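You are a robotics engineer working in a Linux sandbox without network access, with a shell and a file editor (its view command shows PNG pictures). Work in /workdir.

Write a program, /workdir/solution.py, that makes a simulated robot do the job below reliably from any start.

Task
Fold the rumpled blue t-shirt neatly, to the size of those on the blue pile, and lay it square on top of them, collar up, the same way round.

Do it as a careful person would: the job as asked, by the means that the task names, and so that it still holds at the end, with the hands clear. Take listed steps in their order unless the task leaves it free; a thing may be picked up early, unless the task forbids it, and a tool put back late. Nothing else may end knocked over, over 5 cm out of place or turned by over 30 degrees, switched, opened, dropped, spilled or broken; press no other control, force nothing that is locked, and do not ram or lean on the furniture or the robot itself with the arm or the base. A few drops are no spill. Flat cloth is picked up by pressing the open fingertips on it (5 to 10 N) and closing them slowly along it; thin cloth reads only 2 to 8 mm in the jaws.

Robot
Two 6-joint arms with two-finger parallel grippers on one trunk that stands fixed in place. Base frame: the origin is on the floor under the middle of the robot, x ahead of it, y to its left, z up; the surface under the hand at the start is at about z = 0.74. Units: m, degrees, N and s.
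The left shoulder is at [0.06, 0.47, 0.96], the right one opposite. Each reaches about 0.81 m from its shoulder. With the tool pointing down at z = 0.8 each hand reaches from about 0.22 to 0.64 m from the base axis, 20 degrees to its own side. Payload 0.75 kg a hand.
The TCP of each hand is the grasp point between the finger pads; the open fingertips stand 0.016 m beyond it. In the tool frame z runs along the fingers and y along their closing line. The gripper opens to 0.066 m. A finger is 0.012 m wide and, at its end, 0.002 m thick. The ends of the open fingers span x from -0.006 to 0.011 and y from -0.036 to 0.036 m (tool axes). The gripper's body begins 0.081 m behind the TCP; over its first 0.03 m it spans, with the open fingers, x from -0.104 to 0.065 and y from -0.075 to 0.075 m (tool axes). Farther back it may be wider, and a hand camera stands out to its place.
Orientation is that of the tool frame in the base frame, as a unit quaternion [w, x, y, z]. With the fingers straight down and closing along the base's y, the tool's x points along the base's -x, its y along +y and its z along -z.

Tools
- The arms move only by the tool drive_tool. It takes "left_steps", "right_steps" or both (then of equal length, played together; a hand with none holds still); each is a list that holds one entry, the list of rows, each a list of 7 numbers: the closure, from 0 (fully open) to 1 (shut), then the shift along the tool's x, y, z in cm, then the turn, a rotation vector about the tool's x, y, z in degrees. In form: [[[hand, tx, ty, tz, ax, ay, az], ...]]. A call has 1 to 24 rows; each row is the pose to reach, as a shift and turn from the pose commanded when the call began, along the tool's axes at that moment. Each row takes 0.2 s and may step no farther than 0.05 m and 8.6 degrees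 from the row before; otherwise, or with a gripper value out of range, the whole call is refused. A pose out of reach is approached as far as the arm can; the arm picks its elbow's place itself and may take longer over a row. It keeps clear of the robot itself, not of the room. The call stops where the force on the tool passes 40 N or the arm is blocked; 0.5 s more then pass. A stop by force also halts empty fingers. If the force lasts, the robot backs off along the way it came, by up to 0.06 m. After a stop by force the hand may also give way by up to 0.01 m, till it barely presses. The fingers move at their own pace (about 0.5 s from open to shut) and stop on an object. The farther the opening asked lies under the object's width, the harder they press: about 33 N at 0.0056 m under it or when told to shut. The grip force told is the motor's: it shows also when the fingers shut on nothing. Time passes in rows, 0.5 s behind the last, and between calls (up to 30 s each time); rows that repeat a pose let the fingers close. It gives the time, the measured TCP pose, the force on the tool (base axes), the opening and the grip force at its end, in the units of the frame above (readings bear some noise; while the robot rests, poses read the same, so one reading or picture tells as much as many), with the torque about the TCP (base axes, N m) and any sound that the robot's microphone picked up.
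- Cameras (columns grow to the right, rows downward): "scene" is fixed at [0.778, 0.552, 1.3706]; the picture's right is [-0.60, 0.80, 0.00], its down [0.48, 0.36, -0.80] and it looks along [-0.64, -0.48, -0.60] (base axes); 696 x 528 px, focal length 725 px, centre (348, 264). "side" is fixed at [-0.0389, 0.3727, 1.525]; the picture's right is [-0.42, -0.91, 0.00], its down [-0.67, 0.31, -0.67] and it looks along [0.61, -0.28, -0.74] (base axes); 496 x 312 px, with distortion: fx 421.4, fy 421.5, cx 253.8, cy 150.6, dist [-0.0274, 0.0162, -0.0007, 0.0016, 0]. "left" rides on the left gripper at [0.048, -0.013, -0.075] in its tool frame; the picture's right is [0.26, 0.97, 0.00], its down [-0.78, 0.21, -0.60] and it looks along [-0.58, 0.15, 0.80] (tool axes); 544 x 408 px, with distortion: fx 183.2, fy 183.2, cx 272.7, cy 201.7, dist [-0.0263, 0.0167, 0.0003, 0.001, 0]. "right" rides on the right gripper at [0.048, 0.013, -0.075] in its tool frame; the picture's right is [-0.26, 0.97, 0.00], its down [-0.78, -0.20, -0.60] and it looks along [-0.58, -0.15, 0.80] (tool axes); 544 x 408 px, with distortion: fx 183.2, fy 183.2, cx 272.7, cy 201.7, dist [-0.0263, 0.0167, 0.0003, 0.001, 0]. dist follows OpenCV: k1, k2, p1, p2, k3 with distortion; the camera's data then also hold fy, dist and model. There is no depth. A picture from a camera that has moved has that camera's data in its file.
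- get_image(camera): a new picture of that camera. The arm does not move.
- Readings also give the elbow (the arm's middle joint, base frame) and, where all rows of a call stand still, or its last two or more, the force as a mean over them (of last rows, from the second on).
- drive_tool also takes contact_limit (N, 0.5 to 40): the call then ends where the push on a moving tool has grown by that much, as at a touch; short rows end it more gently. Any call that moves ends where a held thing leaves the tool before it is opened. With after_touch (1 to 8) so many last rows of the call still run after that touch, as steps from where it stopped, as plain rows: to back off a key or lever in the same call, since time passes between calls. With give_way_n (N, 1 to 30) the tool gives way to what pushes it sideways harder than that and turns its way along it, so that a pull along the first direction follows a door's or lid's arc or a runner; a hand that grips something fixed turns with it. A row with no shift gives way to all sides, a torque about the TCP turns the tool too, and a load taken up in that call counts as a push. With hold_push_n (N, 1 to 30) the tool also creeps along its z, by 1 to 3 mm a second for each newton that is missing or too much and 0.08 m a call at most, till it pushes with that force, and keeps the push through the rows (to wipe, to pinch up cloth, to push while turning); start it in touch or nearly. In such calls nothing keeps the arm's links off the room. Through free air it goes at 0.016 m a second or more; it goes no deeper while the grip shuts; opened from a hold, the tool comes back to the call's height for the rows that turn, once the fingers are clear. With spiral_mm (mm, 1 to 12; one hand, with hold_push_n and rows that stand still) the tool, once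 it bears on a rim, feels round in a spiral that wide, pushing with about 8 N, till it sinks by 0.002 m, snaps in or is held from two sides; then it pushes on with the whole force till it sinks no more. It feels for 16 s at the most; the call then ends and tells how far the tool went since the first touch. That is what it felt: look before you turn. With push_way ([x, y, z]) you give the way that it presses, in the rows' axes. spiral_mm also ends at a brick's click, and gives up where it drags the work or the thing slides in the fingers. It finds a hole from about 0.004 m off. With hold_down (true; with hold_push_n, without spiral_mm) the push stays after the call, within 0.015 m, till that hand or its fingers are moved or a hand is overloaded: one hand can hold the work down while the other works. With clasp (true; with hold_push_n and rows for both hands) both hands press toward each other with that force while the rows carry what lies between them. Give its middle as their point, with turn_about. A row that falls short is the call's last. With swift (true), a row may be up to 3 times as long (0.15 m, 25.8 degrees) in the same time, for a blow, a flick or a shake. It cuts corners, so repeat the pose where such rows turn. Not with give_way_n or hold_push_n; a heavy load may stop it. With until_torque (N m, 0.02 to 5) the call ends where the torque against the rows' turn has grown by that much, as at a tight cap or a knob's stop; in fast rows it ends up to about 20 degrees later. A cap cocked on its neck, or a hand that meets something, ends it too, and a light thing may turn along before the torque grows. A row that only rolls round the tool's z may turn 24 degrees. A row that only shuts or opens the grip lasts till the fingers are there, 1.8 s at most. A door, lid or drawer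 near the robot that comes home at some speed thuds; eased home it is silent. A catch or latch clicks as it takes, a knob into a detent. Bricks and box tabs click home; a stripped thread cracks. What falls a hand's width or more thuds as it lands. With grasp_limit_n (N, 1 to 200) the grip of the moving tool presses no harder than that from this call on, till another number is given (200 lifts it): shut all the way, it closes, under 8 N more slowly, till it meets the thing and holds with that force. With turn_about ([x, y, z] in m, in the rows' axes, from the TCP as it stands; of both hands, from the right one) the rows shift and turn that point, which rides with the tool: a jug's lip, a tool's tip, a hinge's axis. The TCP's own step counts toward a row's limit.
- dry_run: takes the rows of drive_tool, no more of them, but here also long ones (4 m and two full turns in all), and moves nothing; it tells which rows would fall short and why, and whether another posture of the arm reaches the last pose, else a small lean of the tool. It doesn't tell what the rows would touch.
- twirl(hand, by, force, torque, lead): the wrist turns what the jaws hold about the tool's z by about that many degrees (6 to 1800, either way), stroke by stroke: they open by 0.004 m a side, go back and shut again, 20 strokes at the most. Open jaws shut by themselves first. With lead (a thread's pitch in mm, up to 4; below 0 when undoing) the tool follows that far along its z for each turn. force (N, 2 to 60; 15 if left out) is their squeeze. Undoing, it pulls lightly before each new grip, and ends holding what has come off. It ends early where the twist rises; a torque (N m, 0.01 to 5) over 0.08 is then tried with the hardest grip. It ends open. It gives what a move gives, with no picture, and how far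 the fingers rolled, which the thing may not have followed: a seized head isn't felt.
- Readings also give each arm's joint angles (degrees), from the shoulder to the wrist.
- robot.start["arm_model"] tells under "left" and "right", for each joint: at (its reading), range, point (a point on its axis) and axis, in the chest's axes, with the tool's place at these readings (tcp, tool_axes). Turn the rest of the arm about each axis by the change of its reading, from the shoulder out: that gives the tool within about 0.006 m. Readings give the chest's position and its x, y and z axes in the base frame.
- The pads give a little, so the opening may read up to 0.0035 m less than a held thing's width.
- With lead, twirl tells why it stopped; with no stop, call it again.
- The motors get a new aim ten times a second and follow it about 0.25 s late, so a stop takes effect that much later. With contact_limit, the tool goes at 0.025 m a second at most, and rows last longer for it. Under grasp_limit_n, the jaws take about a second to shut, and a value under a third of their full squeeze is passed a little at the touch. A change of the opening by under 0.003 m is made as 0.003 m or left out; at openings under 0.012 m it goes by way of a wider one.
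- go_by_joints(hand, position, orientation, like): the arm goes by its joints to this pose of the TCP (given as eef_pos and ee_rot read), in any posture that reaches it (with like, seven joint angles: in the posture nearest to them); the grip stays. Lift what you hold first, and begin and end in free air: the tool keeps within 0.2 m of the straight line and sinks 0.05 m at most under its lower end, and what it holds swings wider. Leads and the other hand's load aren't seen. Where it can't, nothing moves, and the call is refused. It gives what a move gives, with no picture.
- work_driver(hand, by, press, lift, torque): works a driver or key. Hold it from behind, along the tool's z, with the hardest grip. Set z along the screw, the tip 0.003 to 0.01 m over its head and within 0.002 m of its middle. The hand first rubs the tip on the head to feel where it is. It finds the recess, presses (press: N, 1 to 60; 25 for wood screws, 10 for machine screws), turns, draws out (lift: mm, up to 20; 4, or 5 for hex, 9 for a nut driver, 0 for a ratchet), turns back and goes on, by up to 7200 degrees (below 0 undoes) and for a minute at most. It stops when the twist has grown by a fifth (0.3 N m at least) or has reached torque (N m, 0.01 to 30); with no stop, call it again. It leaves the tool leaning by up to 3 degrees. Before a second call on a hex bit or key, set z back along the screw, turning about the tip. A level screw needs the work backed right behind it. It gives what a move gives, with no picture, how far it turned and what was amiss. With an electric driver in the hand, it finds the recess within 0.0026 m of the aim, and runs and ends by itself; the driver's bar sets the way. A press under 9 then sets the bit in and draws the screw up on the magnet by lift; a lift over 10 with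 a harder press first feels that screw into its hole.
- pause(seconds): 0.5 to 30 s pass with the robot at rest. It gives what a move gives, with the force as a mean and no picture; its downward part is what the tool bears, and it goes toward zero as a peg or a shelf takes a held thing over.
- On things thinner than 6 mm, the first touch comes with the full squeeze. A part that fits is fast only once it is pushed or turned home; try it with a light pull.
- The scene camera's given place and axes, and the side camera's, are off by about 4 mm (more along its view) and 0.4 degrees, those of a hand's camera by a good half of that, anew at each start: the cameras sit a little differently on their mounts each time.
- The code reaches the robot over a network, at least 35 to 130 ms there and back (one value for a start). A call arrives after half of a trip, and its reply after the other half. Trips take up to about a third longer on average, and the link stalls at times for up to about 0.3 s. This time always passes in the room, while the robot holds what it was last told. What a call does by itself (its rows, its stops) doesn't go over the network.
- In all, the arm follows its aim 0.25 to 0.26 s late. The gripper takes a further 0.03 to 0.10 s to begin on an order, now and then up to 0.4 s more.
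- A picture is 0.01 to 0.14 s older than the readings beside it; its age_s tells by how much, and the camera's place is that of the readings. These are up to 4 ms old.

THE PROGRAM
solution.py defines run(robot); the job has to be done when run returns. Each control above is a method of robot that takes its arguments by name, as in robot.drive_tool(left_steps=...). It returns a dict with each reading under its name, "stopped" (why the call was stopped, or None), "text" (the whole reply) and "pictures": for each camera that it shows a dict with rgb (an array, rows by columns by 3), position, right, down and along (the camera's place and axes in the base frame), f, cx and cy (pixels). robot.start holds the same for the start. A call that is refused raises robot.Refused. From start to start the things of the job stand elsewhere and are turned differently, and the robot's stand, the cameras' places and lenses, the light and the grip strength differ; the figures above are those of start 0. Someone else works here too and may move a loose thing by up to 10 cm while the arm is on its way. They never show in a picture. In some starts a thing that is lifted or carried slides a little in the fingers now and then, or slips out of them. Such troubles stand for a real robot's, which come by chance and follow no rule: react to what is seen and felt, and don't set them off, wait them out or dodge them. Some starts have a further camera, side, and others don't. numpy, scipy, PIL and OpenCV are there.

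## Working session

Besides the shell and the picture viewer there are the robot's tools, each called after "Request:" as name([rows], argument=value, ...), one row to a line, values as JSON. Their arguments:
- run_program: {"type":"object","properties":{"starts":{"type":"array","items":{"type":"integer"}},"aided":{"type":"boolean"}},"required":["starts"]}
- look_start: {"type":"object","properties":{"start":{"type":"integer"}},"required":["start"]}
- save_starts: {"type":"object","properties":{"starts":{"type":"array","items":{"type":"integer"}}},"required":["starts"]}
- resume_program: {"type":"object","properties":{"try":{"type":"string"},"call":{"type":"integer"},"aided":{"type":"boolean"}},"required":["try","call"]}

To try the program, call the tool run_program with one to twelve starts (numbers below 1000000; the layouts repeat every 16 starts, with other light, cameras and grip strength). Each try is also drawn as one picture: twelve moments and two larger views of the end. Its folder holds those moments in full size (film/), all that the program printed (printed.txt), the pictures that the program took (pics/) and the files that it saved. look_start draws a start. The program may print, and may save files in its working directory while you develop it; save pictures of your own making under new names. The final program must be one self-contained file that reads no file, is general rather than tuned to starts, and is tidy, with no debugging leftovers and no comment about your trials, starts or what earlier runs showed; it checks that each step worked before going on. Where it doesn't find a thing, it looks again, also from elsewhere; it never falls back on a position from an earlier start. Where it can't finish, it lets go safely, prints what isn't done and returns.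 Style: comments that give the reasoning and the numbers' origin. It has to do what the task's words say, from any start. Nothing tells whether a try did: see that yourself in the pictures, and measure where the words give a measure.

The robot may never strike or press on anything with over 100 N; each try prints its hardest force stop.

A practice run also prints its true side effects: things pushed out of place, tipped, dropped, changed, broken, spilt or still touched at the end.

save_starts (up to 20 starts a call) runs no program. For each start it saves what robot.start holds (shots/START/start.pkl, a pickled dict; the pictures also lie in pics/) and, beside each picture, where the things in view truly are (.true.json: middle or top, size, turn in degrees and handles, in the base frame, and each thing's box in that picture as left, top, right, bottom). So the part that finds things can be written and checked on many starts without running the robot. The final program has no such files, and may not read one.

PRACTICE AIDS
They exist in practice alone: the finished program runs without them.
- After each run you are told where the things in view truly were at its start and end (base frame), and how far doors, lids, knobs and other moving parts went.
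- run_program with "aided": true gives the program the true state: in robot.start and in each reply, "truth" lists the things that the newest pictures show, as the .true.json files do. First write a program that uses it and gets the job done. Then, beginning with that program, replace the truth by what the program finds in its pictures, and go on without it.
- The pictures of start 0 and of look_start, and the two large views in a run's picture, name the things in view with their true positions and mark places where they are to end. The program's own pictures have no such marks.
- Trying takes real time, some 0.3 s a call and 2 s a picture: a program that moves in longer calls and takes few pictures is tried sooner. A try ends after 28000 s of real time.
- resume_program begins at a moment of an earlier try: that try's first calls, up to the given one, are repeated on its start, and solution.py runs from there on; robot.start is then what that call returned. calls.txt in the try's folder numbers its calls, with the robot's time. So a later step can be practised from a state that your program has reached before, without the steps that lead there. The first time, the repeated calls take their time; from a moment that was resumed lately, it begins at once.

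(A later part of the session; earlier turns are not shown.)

```bash
cd /workdir && cat dev/see.py dev/shape.py
```

```text
import numpy as np, cv2
from scipy import ndimage
from scipy.optimize import least_squares
from scipy.spatial.transform import Rotation

TABLE_Z = 0.74
CELL = 0.002
GRID_X = np.arange(0.10, 1.00, CELL)
GRID_Y = np.arange(-0.64, 0.80, CELL)


def turn(rotvec_deg):
    return Rotation.from_rotvec(np.radians(rotvec_deg)).as_matrix()


class View:
    """One picture with its camera, sorted into blue, yellow and hidden pixels."""

    def __init__(self, picture, pivot=None):
        self.rgb = cv2.GaussianBlur(picture['rgb'].astype(np.float32), (0, 0), 0.8) + 1
        self.place = np.array(picture['position'], float)
        self.axes = np.array([picture['right'], picture['down'], picture['along']], float).T
        self.lens = np.array([[picture['f'], 0, picture['cx']],
                              [0, picture.get('fy', picture['f']), picture['cy']], [0, 0, 1]], float)
        self.dist = np.array(picture.get('dist', [0] * 5), float)
        self.pivot = self.place if pivot is None else np.array(pivot, float)
        self.on_hand = pivot is not None
        self.error = np.zeros(3)
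        self.sort_pixels()

    def pose(self, error=None):
        fix = turn(self.error if error is None else error)
        return self.pivot + fix @ (self.place - self.pivot), fix @ self.axes

    def rays(self, pixels):
        flat = cv2.undistortPoints(np.array(pixels, np.float64).reshape(-1, 1, 2), self.lens, self.dist)[:, 0]
        return np.c_[flat, np.ones(len(flat))]

    def on_plane(self, rays, z, error=None):
        place, axes = self.pose(error)
        way = rays @ axes.T
        return place[:2] + way[:, :2] * ((z - place[2]) / np.minimum(way[:, 2], -1e-3))[:, None]

    def project(self, points):
        place, axes = self.pose()
        q = (np.asarray(points, float) - place) @ axes
        x, y = (q[..., i] / np.maximum(q[..., 2], 1e-6) for i in (0, 1))
        r2 = np.minimum(x * x + y * y, 5)
        k1, k2, p1, p2, k3 = self.dist
        k = 1 + r2 * (k1 + r2 * (k2 + r2 * k3))
        u = (x * k + 2 * p1 * x * y + p2 * (r2 + 2 * x * x)) * self.lens[0, 0] + self.lens[0, 2]
        v = (y * k + p1 * (r2 + 2 * y * y) + 2 * p2 * x * y) * self.lens[1, 1] + self.lens[1, 2]
        return np.where((r2 < 5)[..., None], np.stack([u, v], -1), -99).astype(np.float32)

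    def sample(self, image, points):
        pixels = self.project(points)
        return cv2.remap(image.astype(np.float32), pixels[..., 0], pixels[..., 1], cv2.INTER_LINEAR)

    def sort_pixels(self):
        x, y = np.meshgrid(np.arange(0.3, 0.85, 0.01), np.arange(-0.45, 0.55, 0.01))
        seen = self.sample(self.rgb, np.stack([x, y, np.full_like(x, TABLE_Z)], -1)).reshape(-1, 3)
        seen = seen[seen.min(1) > 0.5]
        seen = seen if len(seen) else self.rgb.reshape(-1, 3)
        level = seen.min(1)
        self.white = np.median(seen[level >= 0.85 * np.percentile(level, 95)], 0)
        red, green, blue = np.moveaxis(self.rgb / self.white, -1, 0)
        self.light = (red + green + blue) / 3
        self.blueness = (blue - red) / (blue + red)
        self.yellow = ((red - blue) / (red + blue) > 0.15) & (green > 0.6)
        self.hidden = np.zeros(red.shape, bool)
        if self.on_hand:
            dark = (blue < 0.42) & ((self.blueness < 0.22) | (blue < 0.2))
            dark = ndimage.binary_opening(dark, np.ones((5, 5)))
            u, v = np.meshgrid(np.arange(red.shape[1]), np.arange(red.shape[0]))
            side = np.abs(u - self.lens[0, 2]) / self.lens[0, 0]
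            down = (v - self.lens[1, 2]) / self.lens[1, 1]
            dark &= down > np.maximum(-0.32 + 0.2 * side, 2.0 * (side - 0.95))
            self.hidden = ndimage.binary_dilation(np.maximum.accumulate(dark, 0), iterations=4)
        self.cloth = ((self.blueness > 0.15) | self.yellow) & ~self.hidden

    def table_edges(self):
        """Rays to the pixels on each straight table edge: {(axis, outward sign): rays}."""
        level = np.log(cv2.GaussianBlur(self.light, (0, 0), 1.0))
        du, dv = (cv2.Sobel(level, cv2.CV_32F, *d) / 8 for d in ((1, 0), (0, 1)))
        slope = np.hypot(du, dv)
        taken = ndimage.binary_dilation(self.cloth, iterations=4) | self.hidden
        plain = (np.abs(self.blueness) < 0.08) & (self.light > 0.6) & ~taken
        limit = max(0.008, 3.5 * np.median(slope[plain & (self.light > 0.85)]))
        labels, _ = ndimage.label(ndimage.binary_opening(plain & (slope < limit), np.ones((3, 3))))
        x, y = np.meshgrid(np.arange(0.38, 0.8, 0.01), np.arange(-0.4, 0.5, 0.01))
        u, v = self.project(np.stack([x, y, np.full_like(x, TABLE_Z)], -1)).reshape(-1, 2).astype(int).T
        inside = (u >= 0) & (v >= 0) & (u < level.shape[1]) & (v < level.shape[0])
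        votes = np.bincount(labels[v[inside], u[inside]], minlength=1)
        top = np.isin(labels, [i for i in np.nonzero(votes >= 8)[0] if i])
        v, u = np.nonzero((slope > limit) & ~taken & ndimage.binary_dilation(top, iterations=7))
        pixels = np.c_[u, v].astype(float)
        inward = np.c_[du[v, u], dv[v, u]] / slope[v, u][:, None]
        at = lambda image, step: ndimage.map_coordinates(image, (pixels + step * inward)[:, ::-1].T, order=1)
        ahead, here, behind = at(slope, 1), slope[v, u], at(slope, -1)
        keep = (here > ahead) & (here >= behind) & (np.maximum(at(top * 1.0, 5), at(top * 1.0, 8)) > 0.5)
        pixels = pixels + inward * (0.5 * (ahead - behind) / np.maximum(2 * here - ahead - behind, 1e-9))[:, None]
        pixels, inward = pixels[keep], inward[keep]
        if len(pixels) < 30:
            return {}
        rays = self.rays(pixels)
        spot = self.on_plane(rays, TABLE_Z)
        along = self.on_plane(self.rays(pixels + inward[:, ::-1] * [1, -1]), TABLE_Z) - spot
        normal = along[:, ::-1] * [1, -1] / (np.linalg.norm(along, axis=1)[:, None] + 1e-9)
        normal *= np.sign(np.sum(normal * (spot - self.on_plane(self.rays(pixels + inward), TABLE_Z)), 1))[:, None]
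        edges, rng = {}, np.random.default_rng(0)
        for axis, sign, low, high in ((0, -1, 0.1, 0.42), (0, 1, 0.72, 1.3), (1, -1, -0.95, -0.35), (1, 1, 0.45, 1.0)):
            chosen = (sign * normal[:, axis] > 0.9) & (spot[:, axis] > low) & (spot[:, axis] < high)
            if chosen.sum() < 30:
                continue
            r = rays[chosen]
            lines = np.cross(*r[rng.integers(len(r), size=(2, 300))])
            lines /= np.linalg.norm(lines[:, :2], axis=1)[:, None] + 1e-12
            near = (np.abs(lines @ r.T) * self.lens[0, 0] < 0.8) & (np.abs(lines).sum(1) > 0.5)[:, None]
            best = near[np.argmax(near.sum(1))]
            if best.sum() >= 30:
                edges[axis, sign] = r[best]
        return edges


def calibrate(views, table):
    """Turns each view so that the table's edges come out square; refines `table` where it is empty."""
    edges = [view.table_edges() for view in views]
    sides = sorted({side for found in edges for side in found} - set(table))

    def misfit(values, index, side):
        view, rays = views[index], edges[index][side][::3]
        where = table[side] if side in table else values[3 * len(views) + sides.index(side)]
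        place, axes = view.pose(values[3 * index:3 * index + 3])
        point = np.array([where, where, TABLE_Z]) - place
        line = np.cross(point, np.eye(3)[1 - side[0]]) @ axes
        return rays @ line / np.linalg.norm(line[:2]) * view.lens[0, 0]

    pairs = [(i, side) for i, found in enumerate(edges) for side in found]
    values = np.r_[np.zeros(3 * len(views)),
                   [np.median(np.concatenate([v.on_plane(e[side], TABLE_Z)[:, side[0]]
                                              for v, e in zip(views, edges) if side in e])) for side in sides]]
    spread = np.repeat([3.0 if view.on_hand else 0.1 for view in views], 3)
    while True:
        fit = least_squares(lambda x: np.concatenate([x[:len(spread)] / spread] + [misfit(x, *p) for p in pairs]),
                            values, loss='soft_l1')
        rms = [np.sqrt(np.mean(misfit(fit.x, *p) ** 2)) for p in pairs]
        if not pairs or max(rms) < 3:
            break
        pairs.pop(int(np.argmax(rms)))
    for i, view in enumerate(views):
        view.error = fit.x[3 * i:3 * i + 3]
        view.edges = {side: (len(edges[i][side]), round(r, 1)) for (k, side), r in zip(pairs, rms) if k == i}
        view.all_edges = edges[i]
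    table.update(zip(sides, fit.x[3 * len(views):]))


def mosaic(views, z, what='cloth'):
    x, y = np.meshgrid(GRID_X, GRID_Y, indexing='ij')
    points = np.stack([x, y, np.full_like(x, z)], -1)
    total, weight = 0, 1e-9
    for view in views:
        way = points - view.pose()[0]
        valid = view.sample(~view.hidden, points) > 0.99
        w = valid * (way[..., 2] ** 2 / np.sum(way ** 2, -1)) ** 3 * np.clip(ndimage.distance_transform_edt(valid) / 10, 0, 1)
        image = view.sample(getattr(view, what), points)
        w = w[..., None] if image.ndim == 3 else w
        total, weight = total + w * image, weight + w
    return total / weight


def unit(degrees):
    return np.array([np.cos(np.radians(degrees)), np.sin(np.radians(degrees))])


def heading(vector):
    return float(np.degrees(np.arctan2(vector[1], vector[0])))


def cells(mask):
    i, j = np.nonzero(mask)
    return np.c_[GRID_X[i], GRID_Y[j]]


def outline(mask):
    contours, _ = cv2.findContours(mask.astype(np.uint8), cv2.RETR_EXTERNAL, cv2.CHAIN_APPROX_NONE)
    j, i = max(contours, key=cv2.contourArea)[:, 0].T
    return np.c_[GRID_X[i], GRID_Y[j]]


def patches(mask, least=0.02):
    labels, count = ndimage.label(ndimage.binary_fill_holes(ndimage.binary_opening(mask, iterations=2)))
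    sizes = np.bincount(labels.ravel()) * CELL ** 2
    return [labels == i for i in np.argsort(-sizes) if i and sizes[i] > least]


def extreme(points, way):
    reach = points @ way
    return points[reach > reach.max() - 0.002].mean(0)


def border(points, along, out, start, end):
    """Straight line out = slope * along + offset through the outermost points between start and end."""
    a, o = points @ along, points @ out
    steps = np.arange(start, end, 0.005)
    rim = np.array([(s, o[np.abs(a - s) < 0.003].max()) for s in steps if (np.abs(a - s) < 0.003).any()])
    i, j = np.triu_indices(len(rim), len(rim) // 3)
    slope = np.median((rim[j, 1] - rim[i, 1]) / (rim[j, 0] - rim[i, 0]))
    return np.array([slope, np.median(rim[:, 1] - slope * rim[:, 0])])


class Oblong:
    """A folded shirt's outline; `up` points to the collar, `left` to the left of that."""

    def __init__(self, mask, guess):
        self.points = outline(mask)
        self.area = mask.sum() * CELL ** 2
        angle = cv2.minAreaRect(self.points.astype(np.float32))[2]
        self.angle = guess + (angle - guess + 45) % 90 - 45
        for _ in range(2):
            self.fit()
            self.angle += np.degrees(self.left_edge[0] - self.right_edge[0]) / 2
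        self.fit()

    def fit(self):
        self.up, self.left = unit(self.angle), unit(self.angle + 90)
        a, b = self.points @ self.up, self.points @ self.left
        start, end = a.min() + 0.04, a.max() - 0.06
        self.left_edge = border(self.points, self.up, self.left, start, end)
        self.right_edge = border(self.points, self.up, -self.left, start, end)
        self.foot_edge = border(self.points, self.left, -self.up, b.min() + 0.04, b.max() - 0.04)
        half = (start + end) / 2
        left, right = np.polyval(self.left_edge, half), -np.polyval(self.right_edge, half)
        self.width, self.axis = left - right, (left + right) / 2
        self.foot = -np.polyval(self.foot_edge, self.axis)
        self.length = a.max() - self.foot
        self.centre = self.at(self.length / 2, 0)

    def at(self, up, left):
        return (self.foot + up) * self.up + (self.axis + left) * self.left

    def side(self, sign, up):
        """The point of the left (+1) or right (-1) edge that far from the foot."""
        near = self.points[np.abs(self.points @ self.up - self.foot - up) < 0.012]
        return self.at(up, sign * (near @ self.left * sign).max() - self.axis)


def on_table(table, beyond=0.01):
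    x, y = np.meshgrid(GRID_X, GRID_Y, indexing='ij')
    return (x > table[0, -1] - beyond) & (x < table[0, 1] - 0.03) & (y > table[1, -1] - beyond) & (y < table[1, 1] + beyond)
```

```bash
cd /workdir && cat dev/feat.py dev/push.py dev/e7.py
```

```text
def grid():
    return np.meshgrid(GRID_X, GRID_Y, indexing='ij')


def find_pile(views, table):
    mask = mosaic(views[1::2], 0.768) * on_table(table) > 0.5
    printed = mosaic(views[1::2], 0.768, 'yellow') > 0.5
    return Oblong(max(patches(mask), key=lambda p: (p & printed).sum()), 0)


def find_shirt(views, table, pile, z):
    x, y = grid()
    clear = x * pile.left[0] + y * pile.left[1] > pile.axis + pile.width / 2 + 0.012
    return patches((mosaic(views, z) * on_table(table) > 0.5) & clear)[0]


def rumpled_marks(mask):
    rim = outline(mask)
    along = np.linalg.eigh(np.cov(cells(mask).T))[1][:, 1]
    along *= np.sign(along[1])
    far = np.array([along[1], -along[0]])
    slope = border(rim, along, far, (rim @ along).min() + 0.05, (rim @ along).max() - 0.05)[0]
    yaw = heading(far) - np.degrees(np.arctan(slope)) - 2.2
    return yaw, extreme(rim, unit(yaw + 32)), extreme(rim, unit(yaw - 123)), extreme(rim, unit(yaw - 43))


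class Spread:
    """The shirt face down, far flap folded: u runs away from the robot, v from the hem to the neck."""

    def __init__(self, mask):
        self.rim = rim = outline(mask)
        self.yaw = 0
        for _ in range(3):
            u, v = unit(self.yaw), unit(self.yaw - 90)
            foot = (rim @ v).min()
            side = border(rim, v, -u, foot + 0.04, foot + 0.33)
            near = -np.polyval(side, foot)
            hem = border(rim, u, -v, near + 0.02, near + 0.24)
            self.corner = near * u - np.polyval(hem, near) * v
            self.neck = extreme(rim[(rim - self.corner) @ u < 0.25], unit(self.yaw - 100))
            self.yaw = heading(self.neck - self.corner) + 90 - np.degrees(np.arctan2(0.172, 0.666))
        self.u, self.v = unit(self.yaw), unit(self.yaw - 90)
        self.origin = self.corner + 0.25 * self.u
        self.own = (rim - self.origin) @ np.array([self.u, self.v]).T
        self.far = border(rim - self.origin, self.v, self.u, 0.04, 0.58)

    def at(self, u, v):
        return self.origin + u * self.u + v * self.v

    def top(self, u):
        return self.own[np.abs(self.own[:, 0] - u) < 0.004, 1].max()


HALF = np.array([0.183, 0.143])
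GYRATION = 0.121


def spin(vectors, degrees):
    c, s = np.cos(np.radians(degrees)), np.sin(np.radians(degrees))
    return np.stack([c * vectors[..., 0] - s * vectors[..., 1], s * vectors[..., 0] + c * vectors[..., 1]], -1)


def slide(centre, angle, spot, normal, length):
    """Pose of the pile after a push at `spot` along `normal` (its own axes) has moved its middle by `length`."""
    turned = np.degrees(length * (spot[..., 0] * normal[..., 1] - spot[..., 1] * normal[..., 0]) / GYRATION ** 2)
    chord = length * np.sinc(turned / 360)
    return centre + spin(normal, angle + turned / 2) * chord[..., None], angle + turned


def plan_pushes(centre, angle, goal, goal_angle, table, left_limit):
    faces = [((s, -side * HALF[1]), (0, side)) for side in (1, -1) for s in np.linspace(-0.13, 0.10, 9)]
    faces += [((-end * HALF[0], s), (end, 0)) for end in (1, -1) for s in np.linspace(-0.09, 0.09, 7)]
    lengths = np.r_[0, np.arange(0.01, 0.15, 0.01)]
    spot, normal = (np.repeat(np.array(part, float), len(lengths), 0) for part in zip(*faces))
    length = np.tile(lengths, len(faces))
    corners = np.array([[0.15, 0.137], [0.15, -0.137], [-0.177, 0.137], [-0.177, -0.137]])
    centres, angles, costs, plans = np.array([centre]), np.array([angle]), np.zeros(1), np.zeros((1, 0), int)
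    for _ in range(3):
        total = costs[:, None] + 0.05 * length + 0.007 * (length > 0)
        for share in (0, 0.5, 1):
            c, a = slide(centres[:, None], angles[:, None], spot, normal, share * length)
            tip = c + spin(spot - 0.02 * normal, a)
            over = [np.linalg.norm(tip - SH['right'][:2], axis=-1) - 0.655, 0.285 - tip[..., 0], tip[..., 1] + 0.03 - left_limit]
            if share:
                rim = c[..., None, :] + spin(corners, a[..., None])
                over += [rim[..., 1].max(-1) - left_limit, 0.225 - rim[..., 0].min(-1), table[1, -1] - 0.05 - rim[..., 1].min(-1)]
            total = total + np.maximum(over, 0).sum(0) * (length > 0)
        miss = np.hypot(np.linalg.norm(c - goal, axis=-1), 0.12 * np.radians(a - goal_angle))
        rank = np.where((length > 0) | (np.arange(len(length)) == 0), total + miss, 9)
        i, j = np.unravel_index(np.argsort(rank, axis=None)[:400], rank.shape)
        centres, angles, costs, plans = c[i, j], a[i, j], total[i, j], np.c_[plans[i], j]
    return [(spot[i], normal[i], length[i]) for i in plans[0] if length[i]]


def push(b, centre, angle, spot, normal, length):
    way = heading(normal)
    flip = 180 * round((azim('right', centre + spin(spot, angle)) - angle - way - 0.5 * (slide(centre, angle, spot, normal, length)[1] - angle)) / 180)

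    def pose(share, back, z):
        c, a = slide(centre, angle, spot, normal, share * length)
        tip = [*(c + spin(spot - back * normal, a)), z]
        lean = 15 * np.clip((tip[0] - 0.28) / 0.06, 0, 1) if unit(a + way)[0] > 0.3 else 15
        return tip, fit('right', tip, ori(a + way + flip, lean, a + way), 4), 0
    b.move(name='push over', step=[0.045, 0.045, 0.02], right=[([*b.cmd['right'][0][:2], max(0.9, b.cmd['right'][0][2])], None, 0), pose(0, 0.035, 0.88), pose(0, 0.035, 0.765)])
    off = b.pose('right')[0][2] - 0.765
    z = 0.75 - np.clip(off, -0.01, 0.015)
    b.move(name='push', step=0.015, turn=5, right=[pose(0, 0.035, z)] + [pose(share, 0.008, z) for share in np.linspace(0, 1, 7)])
    b.move(name='push off', step=0.03, right=[pose(1, 0.035, 0.76), pose(1, 0.04, 0.88)])
    return slide(centre, angle, spot, normal, length)


def see_pile(b, table, guess, left_limit, z=0.768):
    views = b.look(hands=('right',))
    if 'MOCK' in globals():
        return Oblong(fake(guess[0], guess[1], 0.275, 0.354), guess[1])
    calibrate(views, table)
    mask = (mosaic(views, z) * on_table(table, 0.04) > 0.5) & (grid()[1] < left_limit)
    printed = mosaic(views, z, 'yellow') > 0.5
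    return Oblong(max(patches(mask), key=lambda p: (p & printed).sum()), guess[1])


def move_pile(b, table, pile, goal, goal_angle, left_limit, tolerance, z=0.768):
    for _ in range(5):
        miss = np.linalg.norm(pile.centre - goal), abs(pile.angle - goal_angle)
        say('pile at', pile.centre, round(pile.angle, 1), 'size', round(pile.width, 3), round(pile.length, 3), 'goal', goal, goal_angle)
        pushes = plan_pushes(pile.centre, pile.angle, goal, goal_angle, table, left_limit)
        if (miss[0] < tolerance[0] and miss[1] < tolerance[1]) or not pushes:
            break
        guess = push(b, pile.centre, pile.angle, *pushes[0])
        say('pushed', pushes, 'expect', guess)
        pile = see_pile(b, table, guess, left_limit + 0.02, z)
    return pile


def release(b, away):
    b.move(name='release', n=1, **{h: [(None, None, 0.6), (b.cmd[h][0] + [*away[h], 0.09], None, 0.6)] for h in away})


def survey(b, table):
    views = b.look()
    if 'MOCK' not in globals():
        calibrate(views, table)
    return views


def spread_out(b, table, pile, marks, P):
    yaw, hem, lobe, cuff = marks
    x0 = table[0, -1]
    spot = hem - 0.002 * unit(yaw) - 0.006 * unit(yaw + 90)
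    b.pinch(left=(spot, yaw, 0.05), right=(lobe + P['along'] * (cuff - lobe), yaw - 10, 0.05))
    for _ in range(2):
        w = b.last['left_gripper_width']
        if 0.001 < w < 0.0055:
            break
        spot = spot + (0.005 if w > 0.001 else -0.005) * unit(yaw)
        release(b, {'left': [0, 0]})
        b.pinch(left=(spot, yaw, 0.05))
    pl, pr = b.pose('left')[0], b.pose('right')[0]
    yr = min(0.07, table[1, 1] - 0.60)
    b.move(left=[(pl + [0, 0, 0.1], yaw), ([0.38, yr + 0.53, 1.05], 0), ([0.33, yr + 0.53, 1.34], 0), ([x0 - 0.03, yr + 0.57, 1.34], 0)],
           right=[(pr + [0, 0, 0.1], yaw - 10), ([0.38, yr, 1.07], 0), ([0.33, yr, 1.37], 0), ([x0 - 0.03, yr, 1.37], 0)])
    yl = yr + 0.56
    neck = P['edge'] - 0.135 + 0.5 * (x0 - 0.24)
    hc = neck + 0.03
    xr = neck + 0.19
    zr = 0.917 + (neck - xr + 0.247) / 0.79
    say('neck', neck, 'xr', xr, 'zr', zr)
    b.move(left=[([x0 - 0.03, yl, 1.09], 0), ([x0 + 0.18, yl, 0.90], 0), ([hc + 0.17, yl, 0.825], 0)],
           right=[([x0 - 0.03, yr, 1.12], 0), ([x0 + 0.2, yr, 1.0], 0), ([xr, yr, zr], 0)])
    b.move(step=0.03, left=[([hc + 0.178, yl, 0.815], 0), ([hc + 0.135, yl - 0.005, 0.80], 0), ([hc + 0.085 - P['hem_in'], yl - 0.01, 0.765], 0)],
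           right=[([neck + 0.182, yr, 0.905], 0), ([neck + 0.11, yr + 0.005, 0.85], 0), ([neck + 0.025, yr + 0.01, 0.77], 0)])
    release(b, {h: [-0.02, 0] for h in SH})


class FarEdge:
    def __init__(self, mask):
        self.rim = rim = outline(mask)
        far = rim[rim[:, 0] > rim[:, 0].max() - 0.1]
        line = border(rim, unit(90), unit(0), far[:, 1].min() + 0.04, far[:, 1].max() - 0.03)
        self.yaw = -np.degrees(np.arctan(line[0]))
        self.out, self.along = unit(self.yaw), unit(self.yaw + 90)
        self.own = own = rim @ np.array([self.out, self.along]).T - [line[1] * np.cos(np.radians(self.yaw)), 0]
        self.origin = rim[0] - own[0] @ np.array([self.out, self.along])
        self.right = own[np.abs(own[:, 0] + 0.016) < 0.006, 1].min()
        self.left = own[np.abs(own[:, 0] + 0.022) < 0.012, 1].max()

    def at(self, out, along):
        return self.origin + out * self.out + along * self.along

    def rim_at(self, along):
        return self.own[np.abs(self.own[:, 1] - along) < 0.008, 0].max()


def fold_in_half(b, E, P):
    inset = P['h_in']
    start = np.array([E.rim_at(E.left - 0.02) - inset, E.left - 0.008])
    end = np.array([E.rim_at(E.right + 0.03) - inset, E.right + P['h_end']])
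    say('edge', E.yaw, E.at(0, E.right), E.at(0, E.left), start, end)
    b.pinch(left=(E.at(*start), E.yaw, 0.05))
    half = (start[1] - end[1]) / 2
    way = []
    for a, k in ((10, 1), (35, 1), (60, 1), (90, 1), (120, 1), (145, 1), (165, 1), (180, 1)):
        u = (1 - np.cos(np.radians(a))) / 2
        p = start + (end - start) * u + [P['h_out'] * np.sin(np.radians(a)), 0]
        tip = [*E.at(*p), 0.765 + P['h_arc'] * half * np.sin(np.radians(a))]
        way.append((tip, auto('left', tip, E.yaw, need=5)))
    b.move(step=0.03, left=way[:4])
    b.pic('scene')
    b.move(step=0.03, left=way[4:])
    release(b, {'left': -0.02 * E.along})
    return E.at(0, E.right)


def lay_on_pile(b, table, pile, E, shoulder, P):
    s = (shoulder - E.origin) @ E.along + P['s_down']
    m = min(E.left - 0.016, s + 0.325)
    grips = {'right': (E.rim_at(s + 0.005) - P['bite'], s), 'left': (E.rim_at(m - 0.005) - P['bite'], m)}
    spot = {h: E.at(*g) for h, g in grips.items()}
    say('half', E.yaw, E.right, E.left, grips, spot)
    b.pinch(right=(spot['right'], E.yaw + 90 - P['diag'], 0.055), left=(spot['left'], E.yaw - 90 + P['diag'], 0.055))
    span = np.linalg.norm(spot['left'] - spot['right']) + P['taut']
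    foot = (pile.length - span - 0.055) / 2 + 0.014
    ups = {'left': foot, 'right': foot + span}
    yaws = {'left': pile.angle + P['diag'], 'right': pile.angle + 180 - P['diag']}
    top = 0.78

    def pose(h, w, z, tilt=0):
        tip = [*pile.at(ups[h], w), top + z]
        return tip, fit(h, tip, ori(yaws[h], tilt, pile.angle + 90))
    b.move(step=0.03, **{h: [([*spot[h], 0.80], None), ([spot[h][0] - 0.08, spot[h][1], 1.0], None), ([spot[h][0] - 0.16, spot[h][1], 1.31], None)] for h in SH})
    b.pic('scene')
    b.move(step=0.03, **{h: [pose(h, -0.125, 0.53)] for h in SH})
    b.r.pause(seconds=1.0)
    b.pic('scene', 'side')
    far = 0.137 + P['over']
    b.move(step=0.03, **{h: [pose(h, -0.12, 0.47), pose(h, far - 0.06, 0.30), pose(h, far, 0.265)] for h in SH})
    b.pic('scene', 'side')
    b.move(step=0.025, **{h: [pose(h, far - 0.01, 0.25), pose(h, 0.02, 0.21, P['tilt'] / 2), pose(h, -0.09, 0.11, P['tilt']), pose(h, -0.135, 0.03, P['tilt'])] for h in SH})
    b.pic('left', 'right')
    away = -pile.left
    b.move(name='release', n=[2, 1, 1], **{h: [(None, None, 0.55), (b.cmd[h][0] + [*(0.025 * away), 0.02], None, 0.55), (b.cmd[h][0] + [*(0.025 * away), 0.12], None, 0.55)] for h in SH})


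def run(robot):
    b = Bot(robot)
    L = layout(b.truth)
    P = dict(along=0.32, edge=0.51, hem_in=0.015, h_in=0.015, h_end=-0.01, h_out=0.01, h_arc=0.85, s_down=0.014, bite=0.008, diag=0, taut=0.004, over=0.04, tilt=15, psi=-75)
    P.update({2: dict(h_arc=0.6), 3: dict(h_in=0.04), 4: dict(diag=35), 5: dict(h_out=0.04, tilt=30), 6: dict(bite=0.016, over=0.06), 7: dict(h_arc=0.95, tilt=0),
              8: dict(h_in=0.04, h_arc=0.6, diag=35), 9: dict(h_end=-0.025, over=0.02), 11: dict(bite=0.0, tilt=30), 15: dict(h_end=0.005, bite=0.016)}.get(L, {}))
    say('layout', L, P)
    table = {}
    mock = 'MOCK' in globals()
    if mock:
        table, looks = MOCK(L)
        see = lambda: (b.look(), looks[0])[1]
    else:
        see = lambda: survey(b, table)
    views = see()
    home = pile = find_pile(views, table)
    say('table', table, 'pile', pile.centre, pile.angle, pile.width, pile.length)
    spread_out(b, table, pile, rumpled_marks(find_shirt(views, table, pile, 0.748)), P)
    ym = min(0.07, table[1, 1] - 0.60) - 0.07
    views = see()
    shoulder = fold_in_half(b, FarEdge(fake((0.38, ym + 0.305), -90, 0.27, 0.666) if mock else find_shirt(views, table, pile, 0.745)), P)
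    views = see()
    mask = fake((0.38, ym + 0.145), -90, 0.27, 0.35) if mock else find_shirt(views, table, pile, 0.75)
    E = FarEdge(mask)
    limit = E.rim[:, 1].min() - 0.005
    pile = move_pile(b, table, pile, np.array([0.44, limit - 0.21]), P['psi'], limit, (0.025, 10))
    if abs(pile.angle - P['psi']) > 20:
        return
    lay_on_pile(b, table, pile, E, shoulder, P)
    pile = see_pile(b, table, (pile.centre, pile.angle), 0.15, 0.785)
    b.pic('side', 'scene')
    move_pile(b, table, pile, home.centre, home.angle, 0.15, (0.02, 8), 0.785)
```

View /workdir/start0/pics/000_scene.png

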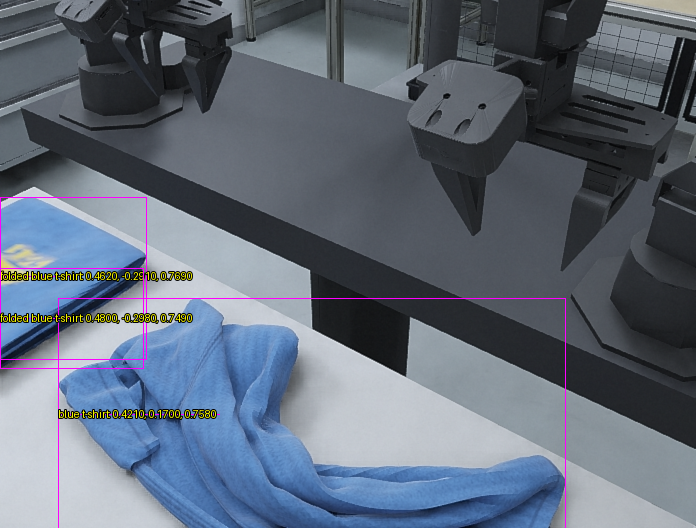

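```bash
cd /workdir && cat dev/mos.py dev/seq.py dev/mock.py dev/fin.py dev/pz.py; grep -c . runs/007_start4/dbg.txt; grep -n "look\|pinch" runs/007_start4/dbg.txt | head -40; cat runs/007_start4/printed.txt | tail -30
```

```text
exec(open('/workdir/dev/ev.py').read().split("if __name__")[0])
# mos.py run lookindex[,..] cols scale x0 x1 y0 y1 z
run=sys.argv[1]; ks=[int(k) for k in sys.argv[2].split(',')]; cols=int(sys.argv[3]); sc=float(sys.argv[4]); x0,x1,y0,y1,z=map(float,sys.argv[5:10]); ims=[]
ds=sorted([d for r in run.split(',') for d in glob.glob(f'/workdir/runs/{r}*')],key=lambda d:(d.split('/')[-1][:3],int(''.join(c for c in d.split('start')[-1].split('_')[0] if c.isdigit()))))
if os.environ.get('S'): ds=[d for d in ds if d.split('start')[-1] in os.environ['S'].split(',')]
GRID_X=np.arange(x0,x1,CELL/sc); GRID_Y=np.arange(y0,y1,CELL/sc); CELL=CELL/sc
for d in ds:
    L=looks(d); table={}; calibrate(views_of(L[0]),table)
    for k in ks:
        if k>=len(L): continue
        V=views_of(L[k]); calibrate(V,table); im=show(mosaic(V,z,'rgb')*1.1)
        for t in (L[k][1][2].get('truth',[]) if len(L[k])>1 else []):
            for q in t.get('own_corners',[])+([t['neck']] if 'neck' in t else []): cv2.circle(im,px(q),2,(255,0,0),-1)
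        cv2.putText(im,d.split('/')[-1].replace('_start',' s')+f' L{k}',(3,16),0,0.5,(255,0,0),1); ims.append(im)
sheet(ims,cols,os.environ.get('O','/workdir/dev/v.png'))
import sys,glob,cv2,numpy as np,os
# seq.py run starts width cams from to  (call-number range)
run=sys.argv[1]; w=int(sys.argv[3]); cams=sys.argv[4].split(','); lo,hi=int(sys.argv[5]),int(sys.argv[6]); rows=[]
for s in sys.argv[2].split(','):
    d=glob.glob(f'/workdir/runs/{run}*start{s}')[0]; ims=[]
    for f in sorted(glob.glob(d+'/pics/*.png')):
        n,c=os.path.basename(f)[:-4].split('_')[:2]
        if c in cams and lo<=int(n)<=hi:
            h=w*3//4; a=cv2.imread(f); k=min(w/a.shape[1],h/a.shape[0]); a=cv2.resize(a,None,fx=k,fy=k,interpolation=cv2.INTER_AREA if k<1 else cv2.INTER_CUBIC)
            im=np.zeros((h,w,3),np.uint8); im[:a.shape[0],:a.shape[1]]=a[:h,:w]; cv2.putText(im,f's{s} {n} {c}',(3,16),0,0.5,(0,0,255),1); ims.append(im)
    rows.append(ims)
cols=int(os.environ.get('C',max(map(len,rows))))
out=[]
for r in rows:
    while len(r)%cols or not r: r.append(np.zeros((w*3//4,w,3),np.uint8))
    out+=[np.hstack(r[i:i+cols]) for i in range(0,len(r),cols)]
cv2.imwrite(os.environ.get('O','/workdir/dev/v.png'),np.vstack(out))
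import sys,pickle,json,os,numpy as np
from scipy.spatial.transform import Rotation as Rot
class Refused(Exception): pass
class M:
    Refused=Refused
    def __init__(s,n):
        s.start=pickle.load(open(f'/workdir/shots/{n}/start.pkl','rb')); s.st={k:v for k,v in s.start.items() if k!='pictures'}
        s.truth=[x for c in ('left','right','scene') for x in json.load(open(f'/workdir/shots/{n}/pics/000_{c}.true.json'))['things']]
        s.start['truth']=s.truth; s.t=0
    def rep(s): return dict(s.st,t=round(s.t,1),stopped=None,text='',truth=s.truth)
    def drive_tool(s,**k):
        for h in('left','right'):
            if h+'_steps' not in k: continue
            rows=np.array(k[h+'_steps'][0]); assert len(rows)<=24
            q=s.st[h+'_ee_rot']; R=Rot.from_quat([*q[1:],q[0]]); f=3 if k.get('swift') else 1
            d=np.diff(np.vstack([np.zeros(3),rows[:,1:4]]),axis=0); assert np.linalg.norm(d,axis=1).max()<=5*f,('step',h,np.linalg.norm(d,axis=1).max())
            rs=Rot.from_rotvec(np.radians(np.vstack([np.zeros(3),rows[:,4:]]))); assert np.degrees((rs[:-1].inv()*rs[1:]).magnitude()).max()<=8.6*f,('turn',h)
            s.st[h+'_eef_pos']=list(np.array(s.st[h+'_eef_pos'])+R.apply(rows[-1,1:4]/100)); q=(R*rs[-1]).as_quat(); s.st[h+'_ee_rot']=[q[3],*q[:3]]
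            s.st[h+'_gripper_width']=max(0.003,0.066*(1-rows[-1,0])); n=len(rows)
        s.t+=0.2*n+0.6; return s.rep()
    def go_by_joints(s,hand,position,orientation,**k):
        s.st[hand+'_eef_pos']=position; s.st[hand+'_ee_rot']=orientation; s.t+=2; return s.rep()
    def pause(s,seconds): s.t+=seconds; return s.rep()
    def get_image(s,camera):
        if camera not in s.start['pictures']: raise Refused()
        return dict(s.rep(),pictures={camera:s.start['pictures'][camera]})
EV={}
exec(open('/workdir/dev/ev.py').read().split("if __name__")[0],EV); exec(open('/workdir/dev/shape.py').read(),EV)
def mockdata(L):
    table={}; out=[]
    for g in EV['looks'](f'/workdir/runs/005_start{L}')[:2]:
        V=EV['views_of'](g); EV['calibrate'](V,table); out.append(V)
    return table,out
def fake(c,a,w,l):
    x,y=np.meshgrid(EV['GRID_X'],EV['GRID_Y'],indexing='ij'); d=np.stack([x-c[0],y-c[1]],-1); u=d@EV['unit'](a); v=d@EV['unit'](a+90)
    return (np.abs(v)<w/2)&(u>-l/2)&(u<l/2-0.4*np.maximum(np.abs(v)-0.075,0))
os.makedirs('/tmp/mock',exist_ok=True); os.chdir('/tmp/mock')
for n in sys.argv[1:] or [0]:
    if os.path.exists('dbg.txt'): os.remove('dbg.txt')
    g={'MOCK':mockdata,'fake':fake}; exec(compile(open('/workdir/solution.py').read(),'solution.py','exec'),g); m=M(n); g['run'](m)
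    print(n,'t',round(m.t,1)); print(''.join(l for l in open('dbg.txt') if '!!' in l),end='')
import sys,glob,cv2,numpy as np,os
sys.path.insert(0,'/workdir/dev')
from geo import *
# fin.py run cols res z cam index [cam index ...]: top-down of the index-th picture (python index) of that camera for each start
run=sys.argv[1]; cols=int(sys.argv[2]); res=float(sys.argv[3]); z=float(sys.argv[4]); ims=[]
xr=tuple(map(float,os.environ.get('XR','0.2,0.82').split(','))); yr=tuple(map(float,os.environ.get('YR','-0.25,0.62').split(',')))
ds=sorted([d for r in run.split(',') for d in glob.glob(f'/workdir/runs/{r}*')],key=lambda d:(d.split('/')[-1][:3],int(''.join(c for c in d.split('start')[-1].split('_')[0] if c.isdigit()))))
if os.environ.get('S'): ds=[d for d in ds if d.split('start')[-1] in os.environ['S'].split(',')]
for d in ds:
  for cam,i in zip(sys.argv[5::2],sys.argv[6::2]):
    fs=sorted(glob.glob(f'{d}/pics/*_{cam}.png'))
    try: f=fs[int(i)]
    except IndexError: continue
    if res>0: im=top(load(f),z,res,xr,yr)[:,:,::-1].copy()
    else:
        w=int(-res); h=w*3//4; a=cv2.imread(f); s=min(w/a.shape[1],h/a.shape[0]); a=cv2.resize(a,None,fx=s,fy=s,interpolation=cv2.INTER_AREA if s<1 else cv2.INTER_CUBIC); im=np.zeros((h,w,3),np.uint8); im[:a.shape[0],:a.shape[1]]=a[:h,:w]
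    cv2.putText(im,d.split('/')[-1].replace('_start',' s')+' '+os.path.basename(f)[:-4],(3,30),0,0.5,(0,0,255),1); ims.append(im)
while len(ims)%cols: ims.append(np.zeros_like(ims[0]))
cv2.imwrite(os.environ.get('O','/workdir/dev/v.png'),np.vstack([np.hstack(ims[i:i+cols]) for i in range(0,len(ims),cols)]))
import sys,glob,pickle,numpy as np
from scipy.spatial.transform import Rotation as Rot
def tip(r,h):
    q=r[h+'_ee_rot']; R=Rot.from_quat([q[1],q[2],q[3],q[0]]).as_matrix(); return np.array(r[h+'_eef_pos'])+0.016*R[:,2]
for d in sorted(glob.glob(f'/workdir/runs/{sys.argv[1]}*'),key=lambda d:int(d.split('start')[-1])):
    L=pickle.load(open(d+'/log.pkl','rb')); o=[]
    for i,(n,name,r,c) in enumerate(L):
        if name=='shut':
            s=''
            for h in ('left','right'):
                p=tip(r,h)
                if p[2]<0.85: s+=f" {h[0]}{(p[2]-0.74)*1000:.0f}/{r[h+'_contact_force'][2]:.0f}N/{r[h+'_gripper_width']*1000:.1f}"
            o.append(s)
    print(d.split('/')[-1].ljust(12),' |'.join(o))
160
2:[1 look t=1.6 real=2] 
6:[4 look t=2.9 real=7] 
12:   pinch {'left': ([0.474, 0.432, 0.74], 0), 'right': ([0.498, -0.101, 0.74], 0)}
26:   pinch {'left': ([0.479, 0.433, 0.74], 0)}
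40:   pinch {'left': ([0.483, 0.434, 0.74], 0)}
65:[30 look t=55.8 real=1091] 
69:[33 look t=57.0 real=1095] 
75:   pinch {'left': ([0.318, 0.46, 0.74], 0), 'right': ([0.266, -0.062, 0.74], 0)}
94:[45 look t=78.7 real=1265] 
98:[48 look t=80.1 real=1269] 
103:[53 look t=82.2 real=1275] 
107:[56 look t=83.5 real=1278] 
114:   pinch {'left': ([0.446, -0.156, 0.74], 43), 'right': ([0.622, -0.14, 0.74], 19)}
151:[78 look t=114.0 real=1616] 
155:[81 look t=115.4 real=1620] 
```

```bash
cd /workdir && S=0,5,9,14 python dev/mos.py 007 1,2,3 3 1.0 0.2 0.85 -0.25 0.70 0.748
```

```text
(no output)
```

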